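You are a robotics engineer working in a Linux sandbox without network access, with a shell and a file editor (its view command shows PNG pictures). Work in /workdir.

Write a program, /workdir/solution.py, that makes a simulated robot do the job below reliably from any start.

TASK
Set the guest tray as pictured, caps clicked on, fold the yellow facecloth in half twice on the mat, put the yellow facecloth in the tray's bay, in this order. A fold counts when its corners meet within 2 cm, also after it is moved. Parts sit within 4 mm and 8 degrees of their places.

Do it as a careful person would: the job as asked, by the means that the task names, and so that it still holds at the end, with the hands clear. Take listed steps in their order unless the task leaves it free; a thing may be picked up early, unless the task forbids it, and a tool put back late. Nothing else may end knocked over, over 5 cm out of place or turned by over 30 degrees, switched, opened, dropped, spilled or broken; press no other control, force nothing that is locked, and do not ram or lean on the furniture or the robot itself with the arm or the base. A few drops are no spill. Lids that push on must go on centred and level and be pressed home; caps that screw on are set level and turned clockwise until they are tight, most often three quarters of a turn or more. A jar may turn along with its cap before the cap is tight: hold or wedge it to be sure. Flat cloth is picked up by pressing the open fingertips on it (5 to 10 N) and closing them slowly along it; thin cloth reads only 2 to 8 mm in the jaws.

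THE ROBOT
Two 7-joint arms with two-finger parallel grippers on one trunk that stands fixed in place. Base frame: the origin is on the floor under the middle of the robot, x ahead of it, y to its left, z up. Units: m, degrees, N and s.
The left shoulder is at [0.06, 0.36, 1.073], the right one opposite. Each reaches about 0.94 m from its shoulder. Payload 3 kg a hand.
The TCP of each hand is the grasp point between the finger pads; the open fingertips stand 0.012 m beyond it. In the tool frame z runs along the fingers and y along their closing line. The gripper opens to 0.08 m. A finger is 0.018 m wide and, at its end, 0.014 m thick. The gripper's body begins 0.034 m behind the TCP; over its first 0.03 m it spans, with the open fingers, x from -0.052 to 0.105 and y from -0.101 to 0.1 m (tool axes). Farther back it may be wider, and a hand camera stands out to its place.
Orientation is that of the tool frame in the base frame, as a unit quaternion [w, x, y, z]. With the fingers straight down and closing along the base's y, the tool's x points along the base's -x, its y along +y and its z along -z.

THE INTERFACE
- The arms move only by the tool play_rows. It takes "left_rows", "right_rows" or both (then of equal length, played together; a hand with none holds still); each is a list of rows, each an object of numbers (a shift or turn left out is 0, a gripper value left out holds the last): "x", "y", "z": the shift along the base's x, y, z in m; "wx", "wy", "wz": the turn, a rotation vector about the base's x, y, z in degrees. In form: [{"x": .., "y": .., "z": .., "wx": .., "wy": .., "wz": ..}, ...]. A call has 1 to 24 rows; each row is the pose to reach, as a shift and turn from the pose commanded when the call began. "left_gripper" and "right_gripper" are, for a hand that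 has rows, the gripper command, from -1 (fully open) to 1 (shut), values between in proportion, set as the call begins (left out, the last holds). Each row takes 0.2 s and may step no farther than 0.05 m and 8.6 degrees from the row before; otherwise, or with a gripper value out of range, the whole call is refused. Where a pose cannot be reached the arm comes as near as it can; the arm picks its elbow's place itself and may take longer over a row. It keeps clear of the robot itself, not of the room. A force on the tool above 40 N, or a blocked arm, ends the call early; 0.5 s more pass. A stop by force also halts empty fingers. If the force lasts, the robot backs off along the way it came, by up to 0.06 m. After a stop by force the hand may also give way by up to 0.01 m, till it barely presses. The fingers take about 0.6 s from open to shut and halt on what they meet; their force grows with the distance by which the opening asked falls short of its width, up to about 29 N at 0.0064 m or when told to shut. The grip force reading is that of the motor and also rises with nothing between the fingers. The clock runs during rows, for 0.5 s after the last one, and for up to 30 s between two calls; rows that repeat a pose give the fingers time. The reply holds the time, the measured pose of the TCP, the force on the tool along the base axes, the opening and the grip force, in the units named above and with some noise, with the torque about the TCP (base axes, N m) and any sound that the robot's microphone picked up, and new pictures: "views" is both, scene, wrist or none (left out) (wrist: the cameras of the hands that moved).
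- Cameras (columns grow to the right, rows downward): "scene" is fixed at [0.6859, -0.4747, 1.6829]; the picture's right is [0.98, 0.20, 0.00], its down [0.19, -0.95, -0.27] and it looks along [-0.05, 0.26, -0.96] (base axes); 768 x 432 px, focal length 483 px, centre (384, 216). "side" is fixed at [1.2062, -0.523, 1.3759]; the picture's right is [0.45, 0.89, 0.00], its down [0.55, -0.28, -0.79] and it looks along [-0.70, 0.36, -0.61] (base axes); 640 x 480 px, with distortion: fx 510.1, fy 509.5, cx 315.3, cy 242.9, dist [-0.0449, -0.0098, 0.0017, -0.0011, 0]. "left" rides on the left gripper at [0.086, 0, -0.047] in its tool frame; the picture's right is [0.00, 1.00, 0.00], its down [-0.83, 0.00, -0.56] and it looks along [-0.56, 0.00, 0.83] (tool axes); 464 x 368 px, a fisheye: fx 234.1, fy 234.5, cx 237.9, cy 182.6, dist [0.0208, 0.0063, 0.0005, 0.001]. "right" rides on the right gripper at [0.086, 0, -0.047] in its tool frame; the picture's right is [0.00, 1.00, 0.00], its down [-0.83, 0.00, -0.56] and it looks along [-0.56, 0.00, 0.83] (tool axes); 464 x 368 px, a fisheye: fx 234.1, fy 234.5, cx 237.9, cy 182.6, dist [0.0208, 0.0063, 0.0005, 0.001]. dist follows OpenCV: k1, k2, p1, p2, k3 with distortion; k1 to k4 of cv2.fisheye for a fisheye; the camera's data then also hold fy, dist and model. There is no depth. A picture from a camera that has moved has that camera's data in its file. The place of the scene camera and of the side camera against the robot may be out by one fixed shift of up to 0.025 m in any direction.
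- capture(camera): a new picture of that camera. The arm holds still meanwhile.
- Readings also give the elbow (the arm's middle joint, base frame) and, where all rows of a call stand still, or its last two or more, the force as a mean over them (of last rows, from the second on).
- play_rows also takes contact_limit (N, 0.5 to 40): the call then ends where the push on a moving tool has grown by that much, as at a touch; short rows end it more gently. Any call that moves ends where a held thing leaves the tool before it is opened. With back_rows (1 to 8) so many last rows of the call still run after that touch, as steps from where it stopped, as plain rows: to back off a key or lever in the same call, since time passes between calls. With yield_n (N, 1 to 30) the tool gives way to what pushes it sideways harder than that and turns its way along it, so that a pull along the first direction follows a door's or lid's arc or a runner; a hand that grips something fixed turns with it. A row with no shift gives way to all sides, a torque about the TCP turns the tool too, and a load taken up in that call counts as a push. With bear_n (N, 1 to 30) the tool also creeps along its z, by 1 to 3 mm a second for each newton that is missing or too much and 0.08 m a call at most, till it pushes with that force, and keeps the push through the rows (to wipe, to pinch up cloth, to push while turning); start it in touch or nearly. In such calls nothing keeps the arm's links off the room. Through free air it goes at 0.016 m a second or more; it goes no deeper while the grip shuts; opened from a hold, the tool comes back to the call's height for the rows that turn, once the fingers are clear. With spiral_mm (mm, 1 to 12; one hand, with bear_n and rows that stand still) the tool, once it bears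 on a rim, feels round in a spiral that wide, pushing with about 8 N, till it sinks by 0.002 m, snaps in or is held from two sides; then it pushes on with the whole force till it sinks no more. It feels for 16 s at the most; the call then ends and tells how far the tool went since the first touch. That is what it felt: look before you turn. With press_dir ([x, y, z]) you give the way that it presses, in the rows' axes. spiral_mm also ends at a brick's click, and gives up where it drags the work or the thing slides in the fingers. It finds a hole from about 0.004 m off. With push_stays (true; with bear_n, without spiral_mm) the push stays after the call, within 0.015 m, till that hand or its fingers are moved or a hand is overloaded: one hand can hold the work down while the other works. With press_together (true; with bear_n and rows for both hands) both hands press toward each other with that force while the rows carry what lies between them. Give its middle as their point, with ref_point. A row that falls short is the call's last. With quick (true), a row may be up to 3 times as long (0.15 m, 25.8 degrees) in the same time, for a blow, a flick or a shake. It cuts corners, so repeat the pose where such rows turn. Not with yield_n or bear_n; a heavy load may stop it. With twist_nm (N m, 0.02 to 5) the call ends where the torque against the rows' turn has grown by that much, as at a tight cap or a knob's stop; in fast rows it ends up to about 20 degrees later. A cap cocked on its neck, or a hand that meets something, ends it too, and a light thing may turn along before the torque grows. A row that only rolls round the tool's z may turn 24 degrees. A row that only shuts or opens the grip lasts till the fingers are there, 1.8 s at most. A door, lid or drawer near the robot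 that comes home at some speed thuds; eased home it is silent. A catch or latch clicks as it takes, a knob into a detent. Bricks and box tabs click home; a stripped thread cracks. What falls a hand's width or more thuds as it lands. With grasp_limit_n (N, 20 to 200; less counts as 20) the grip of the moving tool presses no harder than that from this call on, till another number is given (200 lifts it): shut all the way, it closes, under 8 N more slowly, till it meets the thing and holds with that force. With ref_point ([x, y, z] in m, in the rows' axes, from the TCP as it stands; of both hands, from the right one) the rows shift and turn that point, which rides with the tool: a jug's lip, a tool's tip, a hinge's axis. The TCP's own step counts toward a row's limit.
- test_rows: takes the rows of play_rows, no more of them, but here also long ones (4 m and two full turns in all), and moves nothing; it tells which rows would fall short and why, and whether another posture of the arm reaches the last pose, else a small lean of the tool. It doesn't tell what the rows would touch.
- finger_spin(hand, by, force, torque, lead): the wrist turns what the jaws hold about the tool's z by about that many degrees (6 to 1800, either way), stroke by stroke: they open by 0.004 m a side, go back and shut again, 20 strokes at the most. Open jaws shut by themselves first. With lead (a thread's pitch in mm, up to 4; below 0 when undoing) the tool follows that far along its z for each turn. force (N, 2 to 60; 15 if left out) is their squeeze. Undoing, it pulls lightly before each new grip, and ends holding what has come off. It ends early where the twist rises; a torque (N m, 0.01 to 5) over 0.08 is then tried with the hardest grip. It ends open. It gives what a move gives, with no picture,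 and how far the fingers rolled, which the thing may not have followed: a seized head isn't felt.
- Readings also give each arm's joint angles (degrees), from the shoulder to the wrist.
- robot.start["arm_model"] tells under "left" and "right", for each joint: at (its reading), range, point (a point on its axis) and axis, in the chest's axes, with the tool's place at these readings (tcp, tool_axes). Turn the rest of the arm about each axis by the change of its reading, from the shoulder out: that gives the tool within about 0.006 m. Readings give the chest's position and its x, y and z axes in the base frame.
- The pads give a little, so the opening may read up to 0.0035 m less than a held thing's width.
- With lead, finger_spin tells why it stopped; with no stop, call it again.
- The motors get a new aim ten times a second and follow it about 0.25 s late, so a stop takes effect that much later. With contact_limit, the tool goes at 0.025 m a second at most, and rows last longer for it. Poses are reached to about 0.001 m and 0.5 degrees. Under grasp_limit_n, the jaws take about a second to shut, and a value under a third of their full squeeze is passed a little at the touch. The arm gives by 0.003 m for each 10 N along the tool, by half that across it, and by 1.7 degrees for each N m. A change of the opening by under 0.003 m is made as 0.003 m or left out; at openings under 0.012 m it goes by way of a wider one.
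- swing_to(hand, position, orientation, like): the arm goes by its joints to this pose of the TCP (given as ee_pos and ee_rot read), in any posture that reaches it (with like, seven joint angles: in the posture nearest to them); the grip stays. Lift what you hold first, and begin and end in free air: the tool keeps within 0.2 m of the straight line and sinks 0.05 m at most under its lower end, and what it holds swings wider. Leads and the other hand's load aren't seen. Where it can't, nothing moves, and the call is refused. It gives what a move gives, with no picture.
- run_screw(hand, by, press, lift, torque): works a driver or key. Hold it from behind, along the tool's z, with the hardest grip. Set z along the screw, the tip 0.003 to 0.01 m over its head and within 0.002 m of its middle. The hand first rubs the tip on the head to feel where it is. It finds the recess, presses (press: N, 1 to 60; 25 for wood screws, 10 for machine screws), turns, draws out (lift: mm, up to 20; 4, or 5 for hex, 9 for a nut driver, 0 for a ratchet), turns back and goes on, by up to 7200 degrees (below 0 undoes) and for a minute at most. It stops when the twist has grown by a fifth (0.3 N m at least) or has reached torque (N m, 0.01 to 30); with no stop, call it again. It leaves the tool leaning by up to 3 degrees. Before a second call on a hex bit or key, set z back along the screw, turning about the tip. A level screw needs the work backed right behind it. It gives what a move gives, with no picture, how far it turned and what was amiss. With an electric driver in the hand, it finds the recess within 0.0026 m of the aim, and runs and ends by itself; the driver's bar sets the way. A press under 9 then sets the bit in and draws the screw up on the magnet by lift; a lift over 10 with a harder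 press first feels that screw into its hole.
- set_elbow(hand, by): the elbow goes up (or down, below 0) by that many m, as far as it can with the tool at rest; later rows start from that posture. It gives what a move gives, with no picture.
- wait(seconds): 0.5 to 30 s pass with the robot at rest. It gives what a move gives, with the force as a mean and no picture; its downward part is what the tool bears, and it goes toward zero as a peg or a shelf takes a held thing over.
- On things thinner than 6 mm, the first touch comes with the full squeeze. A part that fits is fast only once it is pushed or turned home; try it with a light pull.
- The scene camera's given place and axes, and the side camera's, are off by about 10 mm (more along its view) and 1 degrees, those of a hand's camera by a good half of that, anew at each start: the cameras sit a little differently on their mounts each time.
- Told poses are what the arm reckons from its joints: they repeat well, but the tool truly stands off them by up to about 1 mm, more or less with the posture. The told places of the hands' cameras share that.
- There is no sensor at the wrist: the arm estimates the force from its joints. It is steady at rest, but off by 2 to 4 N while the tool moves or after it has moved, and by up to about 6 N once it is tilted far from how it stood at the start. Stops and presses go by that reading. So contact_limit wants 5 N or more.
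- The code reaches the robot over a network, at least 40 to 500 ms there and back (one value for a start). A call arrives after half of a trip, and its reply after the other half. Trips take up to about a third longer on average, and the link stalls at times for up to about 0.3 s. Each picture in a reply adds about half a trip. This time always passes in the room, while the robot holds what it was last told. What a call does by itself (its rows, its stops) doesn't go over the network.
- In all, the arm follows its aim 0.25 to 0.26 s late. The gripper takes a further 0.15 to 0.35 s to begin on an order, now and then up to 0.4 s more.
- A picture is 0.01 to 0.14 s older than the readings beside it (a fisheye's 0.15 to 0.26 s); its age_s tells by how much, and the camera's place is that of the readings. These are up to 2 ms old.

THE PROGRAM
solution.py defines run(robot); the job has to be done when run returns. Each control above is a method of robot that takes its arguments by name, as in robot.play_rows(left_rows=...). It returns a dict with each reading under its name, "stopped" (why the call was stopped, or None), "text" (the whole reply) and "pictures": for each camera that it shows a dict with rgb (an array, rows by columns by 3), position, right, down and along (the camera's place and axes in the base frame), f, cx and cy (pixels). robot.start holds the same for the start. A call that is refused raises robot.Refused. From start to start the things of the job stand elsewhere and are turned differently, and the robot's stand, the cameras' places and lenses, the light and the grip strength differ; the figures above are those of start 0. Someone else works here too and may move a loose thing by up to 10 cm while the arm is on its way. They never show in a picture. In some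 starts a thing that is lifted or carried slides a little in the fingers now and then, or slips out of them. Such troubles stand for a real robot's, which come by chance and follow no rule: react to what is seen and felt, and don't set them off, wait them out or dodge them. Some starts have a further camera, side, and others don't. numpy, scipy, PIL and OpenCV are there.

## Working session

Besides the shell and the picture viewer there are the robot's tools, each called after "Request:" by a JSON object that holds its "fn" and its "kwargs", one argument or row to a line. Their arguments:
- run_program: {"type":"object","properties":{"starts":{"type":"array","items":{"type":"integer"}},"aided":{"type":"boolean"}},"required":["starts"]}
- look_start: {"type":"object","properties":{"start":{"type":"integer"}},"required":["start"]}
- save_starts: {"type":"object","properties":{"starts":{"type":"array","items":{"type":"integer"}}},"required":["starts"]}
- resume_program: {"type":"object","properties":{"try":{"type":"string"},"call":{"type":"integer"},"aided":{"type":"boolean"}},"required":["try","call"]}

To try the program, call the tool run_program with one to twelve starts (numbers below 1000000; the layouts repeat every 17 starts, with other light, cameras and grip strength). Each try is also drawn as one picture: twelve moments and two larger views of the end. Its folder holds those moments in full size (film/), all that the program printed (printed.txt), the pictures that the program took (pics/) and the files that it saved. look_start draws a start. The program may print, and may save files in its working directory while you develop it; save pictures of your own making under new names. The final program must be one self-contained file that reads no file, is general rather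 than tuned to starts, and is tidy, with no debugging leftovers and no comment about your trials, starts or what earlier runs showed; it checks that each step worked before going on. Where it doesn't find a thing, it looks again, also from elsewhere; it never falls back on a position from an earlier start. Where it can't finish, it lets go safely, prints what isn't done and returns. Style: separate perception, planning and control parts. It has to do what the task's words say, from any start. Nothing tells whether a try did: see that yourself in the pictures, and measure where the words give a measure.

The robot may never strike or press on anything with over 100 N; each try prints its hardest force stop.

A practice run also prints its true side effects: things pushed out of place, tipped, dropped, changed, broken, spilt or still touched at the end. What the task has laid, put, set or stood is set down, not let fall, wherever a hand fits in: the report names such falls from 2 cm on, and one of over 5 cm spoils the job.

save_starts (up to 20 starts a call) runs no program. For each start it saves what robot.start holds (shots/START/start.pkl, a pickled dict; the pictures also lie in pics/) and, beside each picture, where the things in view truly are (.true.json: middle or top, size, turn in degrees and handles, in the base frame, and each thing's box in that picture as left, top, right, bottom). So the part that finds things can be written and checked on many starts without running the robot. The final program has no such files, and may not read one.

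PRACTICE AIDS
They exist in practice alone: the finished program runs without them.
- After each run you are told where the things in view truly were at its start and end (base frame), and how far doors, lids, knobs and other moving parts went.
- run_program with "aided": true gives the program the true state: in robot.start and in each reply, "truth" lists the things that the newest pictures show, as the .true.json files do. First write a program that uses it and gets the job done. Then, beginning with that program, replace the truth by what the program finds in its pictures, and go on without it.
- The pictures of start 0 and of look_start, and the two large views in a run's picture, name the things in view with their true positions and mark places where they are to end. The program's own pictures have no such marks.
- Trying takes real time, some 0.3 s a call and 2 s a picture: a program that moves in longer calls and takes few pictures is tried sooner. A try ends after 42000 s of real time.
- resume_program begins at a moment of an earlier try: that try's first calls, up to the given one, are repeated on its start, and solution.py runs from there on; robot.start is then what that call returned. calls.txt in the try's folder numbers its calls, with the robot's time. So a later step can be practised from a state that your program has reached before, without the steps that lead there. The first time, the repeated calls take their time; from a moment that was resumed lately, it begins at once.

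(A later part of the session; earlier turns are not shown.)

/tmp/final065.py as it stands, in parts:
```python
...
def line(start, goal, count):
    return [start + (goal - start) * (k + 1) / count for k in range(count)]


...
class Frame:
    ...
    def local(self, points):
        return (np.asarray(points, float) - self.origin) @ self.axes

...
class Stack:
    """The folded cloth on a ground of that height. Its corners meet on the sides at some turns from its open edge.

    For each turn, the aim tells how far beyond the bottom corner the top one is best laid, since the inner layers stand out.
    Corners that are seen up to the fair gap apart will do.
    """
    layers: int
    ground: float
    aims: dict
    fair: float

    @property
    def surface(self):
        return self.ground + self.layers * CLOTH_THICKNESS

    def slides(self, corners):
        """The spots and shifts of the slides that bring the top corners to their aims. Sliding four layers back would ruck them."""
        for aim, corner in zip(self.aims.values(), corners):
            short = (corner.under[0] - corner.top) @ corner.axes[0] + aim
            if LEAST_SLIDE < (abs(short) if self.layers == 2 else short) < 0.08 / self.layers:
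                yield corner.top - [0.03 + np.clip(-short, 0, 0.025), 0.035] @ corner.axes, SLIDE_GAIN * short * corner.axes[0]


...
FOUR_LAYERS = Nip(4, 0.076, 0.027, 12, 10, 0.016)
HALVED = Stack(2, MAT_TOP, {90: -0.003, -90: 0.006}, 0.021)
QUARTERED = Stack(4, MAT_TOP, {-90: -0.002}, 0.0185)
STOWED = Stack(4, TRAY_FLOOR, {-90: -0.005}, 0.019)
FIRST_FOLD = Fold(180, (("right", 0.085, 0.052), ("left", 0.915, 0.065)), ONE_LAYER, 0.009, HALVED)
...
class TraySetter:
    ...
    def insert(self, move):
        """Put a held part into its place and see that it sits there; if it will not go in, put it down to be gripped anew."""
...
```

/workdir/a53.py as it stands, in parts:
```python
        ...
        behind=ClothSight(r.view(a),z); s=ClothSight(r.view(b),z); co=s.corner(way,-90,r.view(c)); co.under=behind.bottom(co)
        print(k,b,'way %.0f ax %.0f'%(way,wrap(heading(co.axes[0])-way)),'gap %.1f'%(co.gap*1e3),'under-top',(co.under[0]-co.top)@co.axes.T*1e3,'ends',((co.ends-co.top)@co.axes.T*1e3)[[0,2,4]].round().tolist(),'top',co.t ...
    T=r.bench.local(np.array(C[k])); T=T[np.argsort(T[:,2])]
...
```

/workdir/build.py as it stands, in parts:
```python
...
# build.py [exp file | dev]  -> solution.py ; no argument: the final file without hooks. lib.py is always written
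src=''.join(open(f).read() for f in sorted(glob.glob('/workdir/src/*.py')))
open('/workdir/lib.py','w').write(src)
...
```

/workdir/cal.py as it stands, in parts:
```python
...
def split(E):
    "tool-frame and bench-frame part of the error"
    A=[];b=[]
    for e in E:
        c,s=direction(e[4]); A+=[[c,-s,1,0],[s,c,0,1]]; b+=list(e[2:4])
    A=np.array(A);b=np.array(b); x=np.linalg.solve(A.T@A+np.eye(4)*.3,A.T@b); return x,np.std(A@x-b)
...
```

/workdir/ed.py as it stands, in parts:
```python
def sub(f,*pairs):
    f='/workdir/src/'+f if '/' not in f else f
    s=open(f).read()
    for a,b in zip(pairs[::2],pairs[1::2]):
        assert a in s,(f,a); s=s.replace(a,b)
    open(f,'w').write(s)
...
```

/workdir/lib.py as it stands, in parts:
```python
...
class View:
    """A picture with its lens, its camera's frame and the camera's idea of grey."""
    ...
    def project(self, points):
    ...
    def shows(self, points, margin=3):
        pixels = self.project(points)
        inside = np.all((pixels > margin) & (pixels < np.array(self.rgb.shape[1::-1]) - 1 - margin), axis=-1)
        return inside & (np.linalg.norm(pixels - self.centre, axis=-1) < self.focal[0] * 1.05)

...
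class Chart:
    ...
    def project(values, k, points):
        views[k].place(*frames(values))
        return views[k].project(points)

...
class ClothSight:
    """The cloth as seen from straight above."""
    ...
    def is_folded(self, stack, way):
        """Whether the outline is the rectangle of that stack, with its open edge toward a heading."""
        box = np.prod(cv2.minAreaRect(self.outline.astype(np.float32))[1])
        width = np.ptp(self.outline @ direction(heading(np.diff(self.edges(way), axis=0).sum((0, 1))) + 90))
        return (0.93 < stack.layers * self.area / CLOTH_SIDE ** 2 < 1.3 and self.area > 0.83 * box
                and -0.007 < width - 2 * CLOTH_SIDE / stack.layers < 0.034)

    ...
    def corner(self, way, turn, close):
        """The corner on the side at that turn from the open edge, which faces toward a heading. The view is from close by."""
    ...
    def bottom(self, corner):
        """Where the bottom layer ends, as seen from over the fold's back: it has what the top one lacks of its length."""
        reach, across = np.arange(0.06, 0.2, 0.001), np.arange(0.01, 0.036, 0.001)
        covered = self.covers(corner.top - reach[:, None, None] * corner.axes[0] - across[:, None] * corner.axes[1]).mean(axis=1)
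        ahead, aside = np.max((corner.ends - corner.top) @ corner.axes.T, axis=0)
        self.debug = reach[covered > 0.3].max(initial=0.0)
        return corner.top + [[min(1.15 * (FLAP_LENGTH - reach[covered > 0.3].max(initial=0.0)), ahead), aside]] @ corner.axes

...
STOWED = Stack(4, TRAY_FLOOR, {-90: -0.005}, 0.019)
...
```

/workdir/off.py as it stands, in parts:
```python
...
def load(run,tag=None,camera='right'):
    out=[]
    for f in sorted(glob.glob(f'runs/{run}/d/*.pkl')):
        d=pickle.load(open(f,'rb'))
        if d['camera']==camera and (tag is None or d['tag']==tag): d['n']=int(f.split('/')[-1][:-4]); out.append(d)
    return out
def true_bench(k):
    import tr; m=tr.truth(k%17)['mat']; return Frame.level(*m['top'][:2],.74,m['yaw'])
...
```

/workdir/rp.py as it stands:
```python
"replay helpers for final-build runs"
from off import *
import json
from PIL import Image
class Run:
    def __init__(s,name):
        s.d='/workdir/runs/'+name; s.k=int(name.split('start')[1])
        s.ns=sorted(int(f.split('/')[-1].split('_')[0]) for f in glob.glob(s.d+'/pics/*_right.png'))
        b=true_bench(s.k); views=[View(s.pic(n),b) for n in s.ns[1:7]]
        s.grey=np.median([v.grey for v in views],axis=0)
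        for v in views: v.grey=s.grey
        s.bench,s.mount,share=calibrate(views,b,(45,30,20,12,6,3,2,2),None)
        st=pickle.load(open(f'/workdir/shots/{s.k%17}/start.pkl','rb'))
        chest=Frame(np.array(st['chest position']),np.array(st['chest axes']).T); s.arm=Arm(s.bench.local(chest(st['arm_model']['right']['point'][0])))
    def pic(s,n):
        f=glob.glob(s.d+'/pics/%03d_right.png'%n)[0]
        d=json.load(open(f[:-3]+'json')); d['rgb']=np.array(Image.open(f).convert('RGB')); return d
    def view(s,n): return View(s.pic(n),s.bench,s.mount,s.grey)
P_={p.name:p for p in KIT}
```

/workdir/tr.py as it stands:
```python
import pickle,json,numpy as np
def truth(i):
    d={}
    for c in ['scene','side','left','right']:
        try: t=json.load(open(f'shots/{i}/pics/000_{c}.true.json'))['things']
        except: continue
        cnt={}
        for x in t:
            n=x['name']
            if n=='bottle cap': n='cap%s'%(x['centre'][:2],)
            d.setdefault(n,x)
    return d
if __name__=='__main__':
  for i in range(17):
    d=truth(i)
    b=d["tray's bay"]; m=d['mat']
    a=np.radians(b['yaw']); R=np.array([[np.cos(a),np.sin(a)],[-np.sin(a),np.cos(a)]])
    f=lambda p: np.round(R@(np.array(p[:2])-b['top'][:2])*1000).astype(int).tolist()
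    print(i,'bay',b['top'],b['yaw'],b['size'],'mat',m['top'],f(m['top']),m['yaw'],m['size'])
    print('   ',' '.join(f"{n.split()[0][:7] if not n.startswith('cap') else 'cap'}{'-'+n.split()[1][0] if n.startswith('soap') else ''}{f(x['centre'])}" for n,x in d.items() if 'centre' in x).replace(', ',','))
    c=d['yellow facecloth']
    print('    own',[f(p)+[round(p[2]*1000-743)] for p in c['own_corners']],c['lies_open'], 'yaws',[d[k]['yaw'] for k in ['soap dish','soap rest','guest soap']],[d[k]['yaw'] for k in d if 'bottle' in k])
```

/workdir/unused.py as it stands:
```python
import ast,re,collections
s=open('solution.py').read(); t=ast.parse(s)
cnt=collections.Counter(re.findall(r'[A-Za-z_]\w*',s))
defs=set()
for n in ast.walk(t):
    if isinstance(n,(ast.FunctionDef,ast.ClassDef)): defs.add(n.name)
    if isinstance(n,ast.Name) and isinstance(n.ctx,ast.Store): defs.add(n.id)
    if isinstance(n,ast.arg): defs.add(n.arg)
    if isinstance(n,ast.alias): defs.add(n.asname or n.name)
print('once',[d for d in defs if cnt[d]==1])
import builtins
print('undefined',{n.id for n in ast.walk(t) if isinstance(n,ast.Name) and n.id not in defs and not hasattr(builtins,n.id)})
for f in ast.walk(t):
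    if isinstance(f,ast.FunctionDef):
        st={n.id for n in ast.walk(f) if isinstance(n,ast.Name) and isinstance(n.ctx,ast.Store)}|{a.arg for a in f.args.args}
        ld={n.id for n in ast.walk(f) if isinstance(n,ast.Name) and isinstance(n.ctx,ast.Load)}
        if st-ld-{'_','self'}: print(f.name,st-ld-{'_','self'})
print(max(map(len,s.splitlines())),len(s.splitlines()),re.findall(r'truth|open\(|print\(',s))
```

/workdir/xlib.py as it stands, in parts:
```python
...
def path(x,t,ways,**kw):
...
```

```bash
cd /workdir && cat > /tmp/e.py <<'EOF'
import sys; sys.path.insert(0,'/workdir')
from ed import *
sub('src/e_plan2.py',
'''    Corners that are seen up to the fair gap apart will do.
''','''    Corners that are seen up to the fair gap apart will do. A slide beyond the longest would leave the hidden layers out of line.
''',
'''    fair: float
''','''    fair: float
    longest_slide: float
''',
'''< 0.08 / self.layers:''','''< self.longest_slide:''',
'''-90: 0.006}, 0.021)''','''-90: 0.006}, 0.021, 0.04)''',
'''{-90: -0.002}, 0.0185)''','''{-90: -0.002}, 0.0185, 0.02)''',
'''{-90: -0.005}, 0.019)''','''{-90: -0.005}, 0.019, 0.013)''')
EOF
cat ed.py; python /tmp/e.py && python build.py && diff /tmp/final065.py solution.py; python unused.py
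cat > a54.py <<'EOF'
from off import *
import json
for run in sorted(glob.glob('runs/053_*')+glob.glob('runs/065_*')):
    k=int(run.split('start')[1]); b=true_bench(k); out=[]
    fs=sorted(glob.glob(run+'/pics/*_right.json'),key=lambda f:int(f.split('/')[-1].split('_')[0]))
    P=[(int(f.split('/')[-1].split('_')[0]),b.local(np.array(json.load(open(f))['position']))) for f in fs]
    for (n,p),(m,q) in zip(P,P[1:]):
        if m-n==2 and abs(p[2]-q[2])<.005 and abs(p[0]-q[0]-.132)<.006 and p[0]>.25: out.append(m)
    print(run,out)
EOF
./py a54.py
```

```text
def sub(f,*pairs):
    f='/workdir/src/'+f if '/' not in f else f
    s=open(f).read()
    for a,b in zip(pairs[::2],pairs[1::2]):
        assert a in s,(f,a); s=s.replace(a,b)
    open(f,'w').write(s)
def between(f,a,b,new):
    f='/workdir/src/'+f if '/' not in f else f
    s=open(f).read(); i=s.index(a); j=s.index(b,i+1) if b else len(s)
    open(f,'w').write(s[:i]+new+s[j:])
1543c1543
<     Corners that are seen up to the fair gap apart will do.
---
>     Corners that are seen up to the fair gap apart will do. A slide beyond the longest would leave the hidden layers out of line.
1548a1549
>     longest_slide: float
1558c1559
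<             if LEAST_SLIDE < (abs(short) if self.layers == 2 else short) < 0.08 / self.layers:
---
>             if LEAST_SLIDE < (abs(short) if self.layers == 2 else short) < self.longest_slide:
1581,1583c1582,1584
< HALVED = Stack(2, MAT_TOP, {90: -0.003, -90: 0.006}, 0.021)
< QUARTERED = Stack(4, MAT_TOP, {-90: -0.002}, 0.0185)
< STOWED = Stack(4, TRAY_FLOOR, {-90: -0.005}, 0.019)
---
> HALVED = Stack(2, MAT_TOP, {90: -0.003, -90: 0.006}, 0.021, 0.04)
> QUARTERED = Stack(4, MAT_TOP, {-90: -0.002}, 0.0185, 0.02)
> STOWED = Stack(4, TRAY_FLOOR, {-90: -0.005}, 0.019, 0.013)
once ['__matmul__', '__call__']
undefined {'trouble'}
146 2636 ['print(', 'print(']
runs/053_start126 [260]
runs/053_start127 []
runs/053_start128 []
runs/053_start129 []
runs/053_start130 []
runs/053_start131 []
runs/053_start132 []
runs/053_start133 []
runs/053_start134 []
runs/053_start135 []
runs/053_start136 []
runs/053_start137 []
runs/065_start138 []
runs/065_start139 []
runs/065_start140 [178]
runs/065_start141 []
runs/065_start142 []
runs/065_start143 [248]
runs/065_start144 []
runs/065_start145 []
runs/065_start146 []
runs/065_start147 []
runs/065_start148 []
runs/065_start149 []
```

```bash
cd /workdir && cat > a54.py <<'EOF'
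from off import *
import json
from PIL import Image
for run in sorted(glob.glob('runs/053_*')+glob.glob('runs/065_*')):
    k=int(run.split('start')[1]); b=true_bench(k); out=''
    fs=sorted(glob.glob(run+'/pics/*_right.json'),key=lambda f:int(f.split('/')[-1].split('_')[0]))
    for f in fs[60:]:
        d=json.load(open(f)); d['rgb']=np.array(Image.open(f[:-4]+'png').convert('RGB')); v=View(d,b)
        P=np.array([[x,y,.02] for x in (.25,.27,.29) for y in (.05,.07,.09)])
        if not v.shows(P,2).all(): out+='.'; continue
        uv=v.project(P).astype(int); c=np.median(d['rgb'][uv[:,1],uv[:,0]],0).astype(float)
        out+='B' if c[0]/(c[2]+1)>2.6 else '-'
    print(run,out)
EOF
time ./py a54.py
```

```text
runs/053_start126 .-.-.-..---------------------......-.BBB
runs/053_start127 ---------......-.------......-.BBB
runs/053_start128 -------------.--...-.BBBBB--------......-.BBB
runs/053_start129 ---.----.----.-------------------.---------.----.----.---------.-------.----.----.-----------------------------------------------------.----.----.----.----.---------.---------.---------.----.------------------------------------------------------------------------------------......-.BBBBB---------..-..-.----......-.BBB
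runs/053_start130 ---------...-.BBBBB----...-.BBBBBB
runs/053_start131 --------......-.BBB
runs/053_start132 -----------...-.BBB
runs/053_start133 ----------------......-.BBB
runs/053_start134 --------------...-.BBB
runs/053_start135 ---------------...-.BBB
runs/053_start136 ----------------...-.BBBBB---...-.BBB
runs/053_start137 -.--.----------------...-.------......-.BBBBB----.........-.-.------......-.BBB
runs/065_start138 -------------.........---......-.BBB
runs/065_start139 --.----.---------------------......-.BBB
runs/065_start140 .----------------------------...-.------------...-.BBBBB-----...-.BBBBB---......-.BBB
runs/065_start141 -.-.-.--.-------------...-.BBBBBBBBB
runs/065_start142 -----------...-.-----...-.----------..-..-.BBB
runs/065_start143 -------------.-.-.-.-..-------------...-.BBBBBBBBB
runs/065_start144 -----------......-.BBBBB----......-.BBBBB--------......-.BBB
runs/065_start145 ---.--.-..--------------......-.BBBBBB
runs/065_start146 -------------......-.-----...-.BBB
runs/065_start147 ------......-.----......-.BBBBBB
runs/065_start148 -----------...-.-----......-.-.BBBBB-----...-.BBBBB---......-.BBBBBB
runs/065_start149 ------------...-.BBBBB-----......----......-.BBBBBBBB------..-..---...-.-----......--------...-.BBB
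real	0m16.664s
user	0m15.424s
sys	0m0.288s
```

```bash
cd /workdir && cp solution.py /tmp/final066.py && rm -rf /tmp/src066 && cp -r src /tmp/src066 && python -c "import ast;ast.parse(open('solution.py').read());import solution;print(solution.STOWED)"
```

```text
Stack(layers=4, ground=0.008, aims={-90: -0.005}, fair=0.019, longest_slide=0.013)
```

Request:
{"fn": "run_program", "kwargs": {
  "starts": [150,151,152,153]
}}

```text
start 150: the program ran to its end; ended at 3986 s after 1806 calls; force stops 1, the hardest at 40 N; side effects: none; picture: runs/066_start150/film.png
truly, at the start (base frame, m): soap dish middle [0.922, -0.179, 0.749], turned -9.0 degrees; soap rest middle [0.89, -0.277, 0.746], turned -49.0 degrees; guest soap middle [0.821, -0.259, 0.749], turned 91.0 degrees; cotton pot middle [0.833, -0.178, 0.763], turned -9.0 degrees; pot lid middle [0.757, -0.259, 0.749], turned -147.0 degrees; shampoo bottle middle [0.649, -0.161, 0.78], turned -6.0 degrees; lotion bottle middle [0.715, -0.164, 0.78], turned 2.0 degrees; shower gel bottle middle [0.769, -0.17, 0.78], turned 2.0 degrees; bath oil bottle middle [0.601, -0.212, 0.78], turned 106.0 degrees; bottle cap middle [0.688, -0.308, 0.748], turned 108.0 degrees; bottle cap middle [0.69, -0.264, 0.748], turned 153.0 degrees; bottle cap middle [0.621, -0.265, 0.748], turned -63.0 degrees; bottle cap middle [0.682, -0.211, 0.748], turned 14.0 degrees; yellow facecloth middle [0.401, -0.152, 0.766], its own corners [[0.332, -0.226, 0.757], [0.399, -0.176, 0.746], [0.544, -0.165, 0.759], [0.323, -0.193, 0.761]], 29% lying open; mat top [0.415, -0.114, 0.743], turned 0.0 degrees; tray's bay top [0.685, -0.034, 0.748], turned 0.0 degrees
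truly, at the end (base frame, m): soap dish middle [0.815, -0.074, 0.757], turned 0.0 degrees; soap rest middle [0.816, -0.074, 0.758], turned 0.0 degrees; guest soap middle [0.814, -0.073, 0.773], turned 180.0 degrees; cotton pot middle [0.898, -0.073, 0.771], turned 38.0 degrees; pot lid middle [0.899, -0.073, 0.796], turned -118.0 degrees; shampoo bottle middle [0.791, 0.017, 0.788], turned 39.0 degrees; lotion bottle middle [0.831, 0.016, 0.788], turned -46.0 degrees; shower gel bottle middle [0.872, 0.017, 0.788], turned -43.0 degrees; bath oil bottle middle [0.913, 0.017, 0.788], turned 47.0 degrees; bottle cap middle [0.791, 0.017, 0.825], turned 93.0 degrees; bottle cap middle [0.831, 0.016, 0.825], turned 132.0 degrees; bottle cap middle [0.872, 0.017, 0.825], turned -94.0 degrees; bottle cap middle [0.913, 0.017, 0.825], turned -16.0 degrees; yellow facecloth middle [0.693, -0.032, 0.761], its own corners [[0.634, 0.019, 0.769], [0.633, 0.027, 0.753], [0.63, 0.025, 0.758], [0.622, 0.017, 0.763]], 26% lying open; mat top [0.415, -0.114, 0.743], turned 0.0 degrees; tray's bay top [0.682, -0.034, 0.748], turned 0.0 degrees
The tray is set and the folded facecloth lies in its bay.

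start 151: the program ran to its end; ended at 1353 s after 691 calls; force stops 0; side effects: none; picture: runs/066_start151/film.png
truly, at the start (base frame, m): soap dish middle [0.937, -0.234, 0.749], turned 6.0 degrees; soap rest middle [0.907, -0.311, 0.746], turned -4.0 degrees; guest soap middle [0.824, -0.327, 0.749], turned 63.0 degrees; cotton pot middle [0.824, -0.213, 0.763], turned -9.0 degrees; pot lid middle [0.752, -0.321, 0.749], turned 153.0 degrees; shampoo bottle middle [0.542, -0.351, 0.78], turned -165.0 degrees; lotion bottle middle [0.708, -0.247, 0.78], turned 25.0 degrees; shower gel bottle middle [0.761, -0.247, 0.78], turned 3.0 degrees; bath oil bottle middle [0.594, -0.205, 0.78], turned -2.0 degrees; bottle cap middle [0.596, -0.331, 0.748], turned -6.0 degrees; bottle cap middle [0.646, -0.333, 0.748], turned -37.0 degrees; bottle cap middle [0.607, -0.285, 0.748], turned -3.0 degrees; bottle cap middle [0.653, -0.273, 0.748], turned -102.0 degrees; yellow facecloth middle [0.428, -0.187, 0.766], its own corners [[0.373, -0.27, 0.756], [0.431, -0.212, 0.746], [0.574, -0.168, 0.754], [0.359, -0.246, 0.769]], 30% lying open; mat top [0.415, -0.164, 0.743], turned 0.0 degrees; tray's bay top [0.685, -0.084, 0.748], turned 0.0 degrees
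truly, at the end (base frame, m): soap dish middle [0.817, -0.122, 0.757], turned 0.0 degrees; soap rest middle [0.817, -0.123, 0.758], turned 0.0 degrees; guest soap middle [0.817, -0.123, 0.773], turned 180.0 degrees; cotton pot middle [0.9, -0.122, 0.771], turned 19.0 degrees; pot lid middle [0.9, -0.122, 0.796], turned -162.0 degrees; shampoo bottle middle [0.793, -0.032, 0.788], turned -121.0 degrees; lotion bottle middle [0.834, -0.033, 0.788], turned -19.0 degrees; shower gel bottle middle [0.875, -0.033, 0.788], turned -57.0 degrees; bath oil bottle middle [0.915, -0.032, 0.788], turned -62.0 degrees; bottle cap middle [0.793, -0.032, 0.825], turned -21.0 degrees; bottle cap middle [0.834, -0.033, 0.825], turned -78.0 degrees; bottle cap middle [0.875, -0.033, 0.825], turned -34.0 degrees; bottle cap middle [0.915, -0.032, 0.825], turned -132.0 degrees; yellow facecloth middle [0.694, -0.082, 0.761], its own corners [[0.634, -0.029, 0.77], [0.622, -0.03, 0.762], [0.627, -0.03, 0.757], [0.635, -0.023, 0.754]], 27% lying open; mat top [0.415, -0.164, 0.743], turned 0.0 degrees; tray's bay top [0.684, -0.083, 0.748], turned 0.0 degrees
The tray is set and the folded facecloth lies in its bay.

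start 152: the program ran to its end; ended at 3686 s after 1768 calls; force stops 0; side effects: none; picture: runs/066_start152/film.png
truly, at the start (base frame, m): soap dish middle [0.841, -0.445, 0.749], turned -54.0 degrees; soap rest middle [0.773, -0.48, 0.746], turned -47.0 degrees; guest soap middle [0.714, -0.427, 0.749], turned 39.0 degrees; cotton pot middle [0.764, -0.367, 0.763], turned -56.0 degrees; pot lid middle [0.657, -0.335, 0.749], turned 127.0 degrees; shampoo bottle middle [0.665, -0.256, 0.78], turned -45.0 degrees; lotion bottle middle [0.714, -0.294, 0.78], turned -48.0 degrees; shower gel bottle middle [0.734, -0.539, 0.78], turned 77.0 degrees; bath oil bottle middle [0.599, -0.228, 0.78], turned -58.0 degrees; bottle cap middle [0.651, -0.409, 0.748], turned 38.0 degrees; bottle cap middle [0.607, -0.296, 0.748], turned 146.0 degrees; bottle cap middle [0.574, -0.341, 0.748], turned -127.0 degrees; bottle cap middle [0.447, -0.237, 0.748], turned -4.0 degrees; yellow facecloth middle [0.501, -0.046, 0.766], its own corners [[0.402, -0.074, 0.755], [0.486, -0.066, 0.746], [0.622, -0.131, 0.768], [0.41, -0.041, 0.766]], 30% lying open; mat top [0.531, -0.056, 0.743], turned -45.0 degrees; tray's bay top [0.778, -0.19, 0.748], turned -45.0 degrees
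truly, at the end (base frame, m): soap dish middle [0.844, -0.308, 0.757], turned -45.0 degrees; soap rest middle [0.843, -0.308, 0.758], turned -45.0 degrees; guest soap middle [0.843, -0.308, 0.773], turned 135.0 degrees; cotton pot middle [0.902, -0.367, 0.771], turned -57.0 degrees; pot lid middle [0.902, -0.367, 0.796], turned 140.0 degrees; shampoo bottle middle [0.891, -0.227, 0.788], turned 15.0 degrees; lotion bottle middle [0.92, -0.256, 0.788], turned 43.0 degrees; shower gel bottle middle [0.948, -0.285, 0.788], turned -178.0 degrees; bath oil bottle middle [0.978, -0.314, 0.788], turned 17.0 degrees; bottle cap middle [0.891, -0.227, 0.825], turned 113.0 degrees; bottle cap middle [0.92, -0.256, 0.825], turned -109.0 degrees; bottle cap middle [0.948, -0.285, 0.825], turned -64.0 degrees; bottle cap middle [0.978, -0.314, 0.825], turned 41.0 degrees; yellow facecloth middle [0.782, -0.191, 0.761], its own corners [[0.776, -0.105, 0.751], [0.764, -0.107, 0.756], [0.767, -0.101, 0.76], [0.773, -0.116, 0.769]], 27% lying open; mat top [0.531, -0.056, 0.743], turned -45.0 degrees; tray's bay top [0.778, -0.186, 0.748], turned -45.0 degrees
The tray is set and the folded facecloth lies in its bay.

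start 153: the program ran to its end; ended at 1033 s after 444 calls; force stops 1, the hardest at 40 N; side effects: none; picture: runs/066_start153/film.png
truly, at the start (base frame, m): soap dish middle [0.908, -0.235, 0.749], turned -1.0 degrees; soap rest middle [0.868, -0.304, 0.746], turned 9.0 degrees; guest soap middle [0.785, -0.288, 0.749], turned 75.0 degrees; cotton pot middle [0.824, -0.214, 0.763], turned -2.0 degrees; pot lid middle [0.716, -0.33, 0.749], turned -91.0 degrees; shampoo bottle middle [0.661, -0.209, 0.78], turned 4.0 degrees; lotion bottle middle [0.709, -0.258, 0.78], turned 7.0 degrees; shower gel bottle middle [0.71, -0.208, 0.78], turned 11.0 degrees; bath oil bottle middle [0.597, -0.219, 0.78], turned -13.0 degrees; bottle cap middle [0.565, -0.337, 0.748], turned 169.0 degrees; bottle cap middle [0.66, -0.311, 0.748], turned 43.0 degrees; bottle cap middle [0.614, -0.274, 0.748], turned -103.0 degrees; bottle cap middle [0.665, -0.265, 0.748], turned 0.0 degrees; yellow facecloth middle [0.431, -0.164, 0.771], its own corners [[0.386, -0.255, 0.753], [0.436, -0.189, 0.746], [0.484, -0.079, 0.812], [0.371, -0.232, 0.766]], 22% lying open; mat top [0.415, -0.164, 0.743], turned 0.0 degrees; tray's bay top [0.685, -0.084, 0.748], turned 0.0 degrees
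truly, at the end (base frame, m): soap dish middle [0.817, -0.125, 0.757], turned 0.0 degrees; soap rest middle [0.817, -0.124, 0.758], turned 180.0 degrees; guest soap middle [0.817, -0.125, 0.773], turned 180.0 degrees; cotton pot middle [0.9, -0.125, 0.771], turned 58.0 degrees; pot lid middle [0.9, -0.125, 0.796], turned -47.0 degrees; shampoo bottle middle [0.792, -0.034, 0.788], turned 94.0 degrees; lotion bottle middle [0.833, -0.035, 0.788], turned -53.0 degrees; shower gel bottle middle [0.874, -0.034, 0.788], turned -50.0 degrees; bath oil bottle middle [0.915, -0.035, 0.788], turned -73.0 degrees; bottle cap middle [0.792, -0.034, 0.825], turned 154.0 degrees; bottle cap middle [0.833, -0.035, 0.825], turned -47.0 degrees; bottle cap middle [0.874, -0.034, 0.825], turned -137.0 degrees; bottle cap middle [0.915, -0.035, 0.825], turned -31.0 degrees; yellow facecloth middle [0.692, -0.078, 0.761], its own corners [[0.627, -0.025, 0.757], [0.623, -0.024, 0.762], [0.64, -0.019, 0.772], [0.631, -0.021, 0.752]], 27% lying open; mat top [0.415, -0.164, 0.743], turned 0.0 degrees; tray's bay top [0.683, -0.085, 0.748], turned 0.0 degrees
The tray is set and the folded facecloth lies in its bay.
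```

```bash
cd /workdir && cat > a55.py <<'EOF'
import numpy as np,itertools
# corners; bay (x,y,yaw); dish, rest, soap, pot, lid, four bottles
R={150:([[0.634,0.019,0.769],[0.633,0.027,0.753],[0.63,0.025,0.758],[0.622,0.017,0.763]],(0.682,-0.034,0),[[0.815,-0.074],[0.816,-0.074],[0.814,-0.073],[0.898,-0.073],[0.899,-0.073],[0.791,0.017],[0.831,0.016],[0.872,0.017],[0.913,0.017]]),
151:([[0.634,-0.029,0.77],[0.622,-0.03,0.762],[0.627,-0.03,0.757],[0.635,-0.023,0.754]],(0.684,-0.083,0),[[0.817,-0.122],[0.817,-0.123],[0.817,-0.123],[0.9,-0.122],[0.9,-0.122],[0.793,-0.032],[0.834,-0.033],[0.875,-0.033],[0.915,-0.032]]),
152:([[0.776,-0.105,0.751],[0.764,-0.107,0.756],[0.767,-0.101,0.76],[0.773,-0.116,0.769]],(0.778,-0.186,-45),[[0.844,-0.308],[0.843,-0.308],[0.843,-0.308],[0.902,-0.367],[0.902,-0.367],[0.891,-0.227],[0.92,-0.256],[0.948,-0.285],[0.978,-0.314]]),
153:([[0.627,-0.025,0.757],[0.623,-0.024,0.762],[0.64,-0.019,0.772],[0.631,-0.021,0.752]],(0.683,-0.085,0),[[0.817,-0.125],[0.817,-0.124],[0.817,-0.125],[0.9,-0.125],[0.9,-0.125],[0.792,-0.034],[0.833,-0.035],[0.874,-0.034],[0.915,-0.035]]),
#MORE
}
for k,(c,b,p) in R.items():
    c=np.array(c)*1e3; d=lambda i,j,n:np.linalg.norm((c[i]-c[j])[:n])
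    a=np.radians(b[2]); M=np.array([[np.cos(a),np.sin(a)],[-np.sin(a),np.cos(a)]])
    print(k,'gap xy %.1f 3D %.1f'%tuple(max(d(i,j,n) for i,j in itertools.combinations(range(4),2)) for n in (2,3)),str(((np.array(p)-b[:2])@M.T*1e3).round().astype(int).tolist()).replace(' ',''))
EOF
python a55.py; grep -n "Part(" src/a_kit.py
```

```text
150 gap xy 14.9 3D 17.9 [[133,-40],[134,-40],[132,-39],[216,-39],[217,-39],[109,51],[149,50],[190,51],[231,51]]
151 gap xy 14.8 3D 17.1 [[133,-39],[133,-40],[133,-40],[216,-39],[216,-39],[109,51],[150,50],[191,50],[231,51]]
152 gap xy 16.2 3D 21.3 [[133,-40],[132,-40],[132,-40],[216,-40],[216,-40],[109,51],[150,51],[190,50],[232,51]]
153 gap xy 17.7 3D 22.0 [[134,-40],[134,-39],[134,-40],[217,-40],[217,-40],[109,51],[150,50],[191,51],[232,50]]
99:    bottles = [Part(f"{c} bottle", BOTTLE, c, (*xy, TRAY_FLOOR)) for c, xy in zip(colours, SOCKETS)]
100:    caps = [Part(f"{b.colour} cap", CAP, b.colour, (*b.place[:2], TRAY_FLOOR + 0.068), b) for b in bottles]
101:    dish = Part("soap dish", DISH, None, (*DISH_FRAME, TRAY_FLOOR))
102:    rest = Part("soap rest", REST, "brown", (*DISH_FRAME, TRAY_FLOOR + 0.004), dish)
103:    soap = Part("soap", SOAP, "green", (*DISH_FRAME, TRAY_FLOOR + 0.016), dish)
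104:    pot = Part("cotton pot", POT, "blue", (*POT_RING, TRAY_FLOOR))
105:    lid = Part("pot lid", LID, "wood", (*POT_RING, TRAY_FLOOR + 0.039), pot)
```

View /workdir/runs/066_start150/film.png

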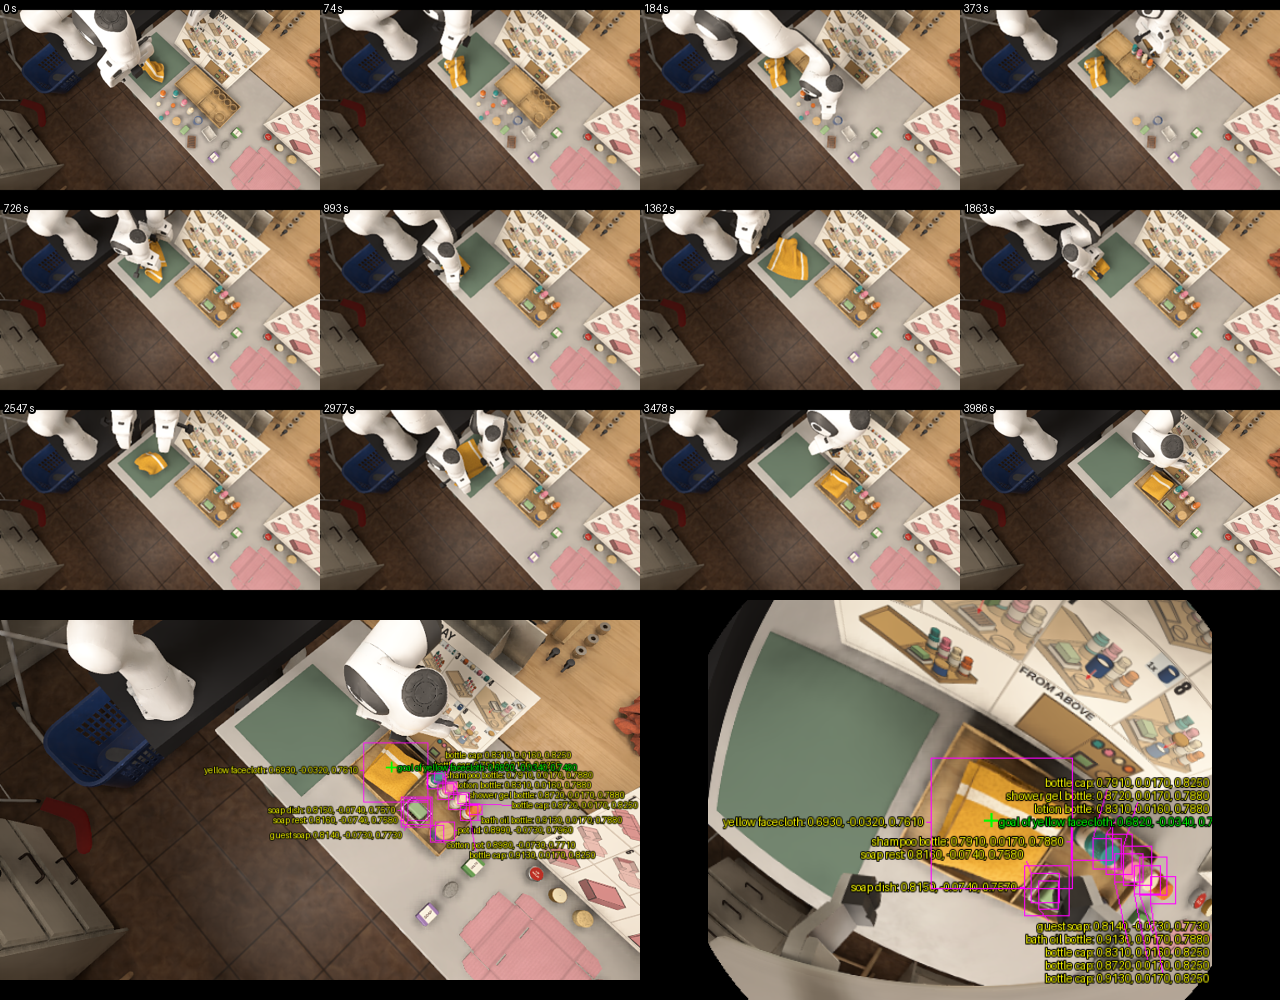

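```bash
cd /workdir && cat > a56.py <<'EOF'
from rp import *
import tr
for run in sorted(glob.glob('runs/%s_*'%sys.argv[1])):
    k=int(run.split('start')[1]); r=Run(run[5:]); out=''
    for n in r.ns[55:]:
        v=r.view(n); d=r.pic(n)
        P=np.array([[x,y,.02] for x in (.25,.27,.29) for y in (.05,.07,.09)])
        if not v.shows(P,2).all(): out+='.'; continue
        uv=v.project(P).astype(int); c=np.median(d['rgb'][uv[:,1],uv[:,0]],0).astype(float)
        out+='B' if c[0]/(c[2]+1)>2.6 else '-'
    print(run,out)
    import re
    for m in re.finditer('B{3,}',out):
        for i in range(m.start(),m.end()-2,3):
            a,b,c=r.ns[55+i:58+i]; way=180
            z=(STOWED.ground+2*STOWED.surface)/3
            try:
                behind=ClothSight(r.view(a),z); s=ClothSight(r.view(b),z); co=s.corner(way,-90,r.view(c)); co.under=behind.bottom(co)
                print('  ',a,b,c,'folded',s.is_folded(STOWED,way),'gap %.1f'%(co.gap*1e3),'under-top',(co.under[0]-co.top)@co.axes.T*1e3,'ends',((co.ends-co.top)@co.axes.T*1e3)[[0,2,4]].round().tolist())
            except Exception as e: print('  ',a,b,c,repr(e))
EOF
time ./py a56.py 066
```

```text
runs/066_start150 ..----------------......-.----......-.BBBBB---......-.BBBBB----......-.-----...-.BBBBB---......-.BBBBB---......-.BBBBB----...-.BBBBB-----...-.BBBBB--------...-.BBB
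   633 635 637 folded True gap 38.1 under-top [25.87 -0.74] ends [[38.0, -3.0], [37.0, -1.0], [37.0, -1.0]]
   780 782 784 folded True gap 37.5 under-top [25.87  0.92] ends [[37.0, -1.0], [37.0, -1.0], [35.0, 1.0]]
   1064 1066 1068 folded True gap 23.1 under-top [ 6.32 -3.19] ends [[22.0, -8.0], [20.0, -5.0], [18.0, -3.0]]
   1202 1204 1206 folded True gap 35.9 under-top [32.77  3.34] ends [[36.0, 2.0], [36.0, 2.0], [33.0, 3.0]]
   1351 1353 1355 folded True gap 38.8 under-top [31.62 10.19] ends [[38.0, 8.0], [38.0, 8.0], [36.0, 10.0]]
   1497 1499 1501 folded True gap 21.2 under-top [10.92 -3.53] ends [[20.0, -8.0], [18.0, -5.0], [16.0, -4.0]]
   1650 1652 1654 folded True gap 24.2 under-top [20.12  5.03] ends [[24.0, 3.0], [24.0, 3.0], [22.0, 5.0]]
   1879 1881 1883 folded True gap 15.5 under-top [-0.58  3.6 ] ends [[13.0, -3.0], [13.0, -3.0], [4.0, 4.0]]
runs/066_start151 -..---------------...-.BBBBB------------...-.BBB
   493 495 497 folded True gap 21.1 under-top [ 9.77 -2.5 ] ends [[21.0, -4.0], [21.0, -4.0], [18.0, -3.0]]
   745 748 750 folded True gap 13.5 under-top [-0.58  0.76] ends [[13.0, -1.0], [11.0, 1.0], [11.0, 1.0]]
runs/066_start152 --------------......-.BBBBB---...-.----...-.-----......-.BBBBB----...-..-.---......-.BBBBB----------...-.BBBBB-----...-.BBBBB------...-.BBBBBBBB-----...-.BBB
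   456 458 461 folded True gap 44.1 under-top [32.77 -2.05] ends [[44.0, -3.0], [44.0, -3.0], [41.0, -2.0]]
   826 828 831 folded True gap 22.0 under-top [ 8.62 -3.  ] ends [[21.0, -5.0], [21.0, -5.0], [19.0, -3.0]]
   1082 1084 1087 folded True gap 21.8 under-top [ 8.62 -1.26] ends [[21.0, -5.0], [19.0, -3.0], [17.0, -1.0]]
   1336 1338 1341 folded True gap 38.7 under-top [28.17 -6.95] ends [[37.0, -10.0], [36.0, -7.0], [36.0, -7.0]]
   1491 1493 1496 folded True gap 19.7 under-top [ 8.62 -5.5 ] ends [[18.0, -7.0], [18.0, -7.0], [16.0, -6.0]]
   1668 1670 1673 folded True gap 21.1 under-top [14.37  1.69] ends [[21.0, -2.0], [20.0, 0.0], [17.0, 2.0]]
   1683 1685 1688 folded True gap 19.3 under-top [9.77 0.4 ] ends [[19.0, -2.0], [17.0, 0.0], [17.0, 0.0]]
   1838 1840 1844 folded True gap 14.8 under-top [0.57 8.97] ends [[14.0, 4.0], [13.0, 7.0], [11.0, 9.0]]
runs/066_start153 .-.-..---------------..-..-.BBB
   490 492 495 folded True gap 19.9 under-top [ 7.47 -2.74] ends [[18.0, -7.0], [17.0, -5.0], [15.0, -3.0]]
real	0m18.766s
user	0m14.822s
sys	0m1.075s
```

```bash
cd /workdir && ls runs/066_start150/pics/*_right.png | sed 's/.*\///; s/_.*//' | sort -n | tail -130 | tr '\n' ' '; cat exp/rep2.py | head -60; ls exp
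```

```text
G['stop']='tray'
import glob
def run(robot):
    cs=[pickle.load(open(f,'rb')) for f in glob.glob('/workdir/v/c[0-9]*_*.pkl')]
    want=open('/workdir/v/want.txt').read().split('\n')
    t=robot.start['clock']; name=min((l.split() for l in want if l),key=lambda l:abs(float(l[0])-t))[1]
    R=pickle.load(open(f'/workdir/v/{name}.pkl','rb'))
    if 'arm_model' not in robot.start: robot.start['arm_model']=pickle.load(open('/workdir/shots/0/start.pkl','rb'))['arm_model']
    rig=Rig(robot); HOOK(rig)
    rig.bench=Frame(*R['b']); rig.mounts[HAND]=Frame(*R['m']); rig.greys[HAND]=R['g']
    w=Worker(rig); s=w.scene; s.expect_tray(*R['t']); P={p.name:p for p in KIT}
    for k in R['placed']: s.placed[KIT[k]]=Frame.level(*KIT[k].place,0)
    for n,f in R['p'].items(): s.loose[P[n]]=Frame(*f)
    t=TraySetter(w); part=P[R['part']]; w.find_cloth(); w.survey(*SURVEYS[0]); w.find(part,np.array(R['near']))
    for k in range(7):
        if part not in s.placed and (m:=t.moves_for(part)): t.make(m[0])
    print('placed',part.name,part in s.placed)
cl.py
cloth1.py
collect.py
drop.py
drop2.py
fold1.py
half.py
hov.py
loop.py
loopt.py
pinch1.py
queue
rep.py
rep2.py
rep3.py
slide1.py
spread1.py
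study.py
topple.py
tray.py
tray1.py
x.py
```

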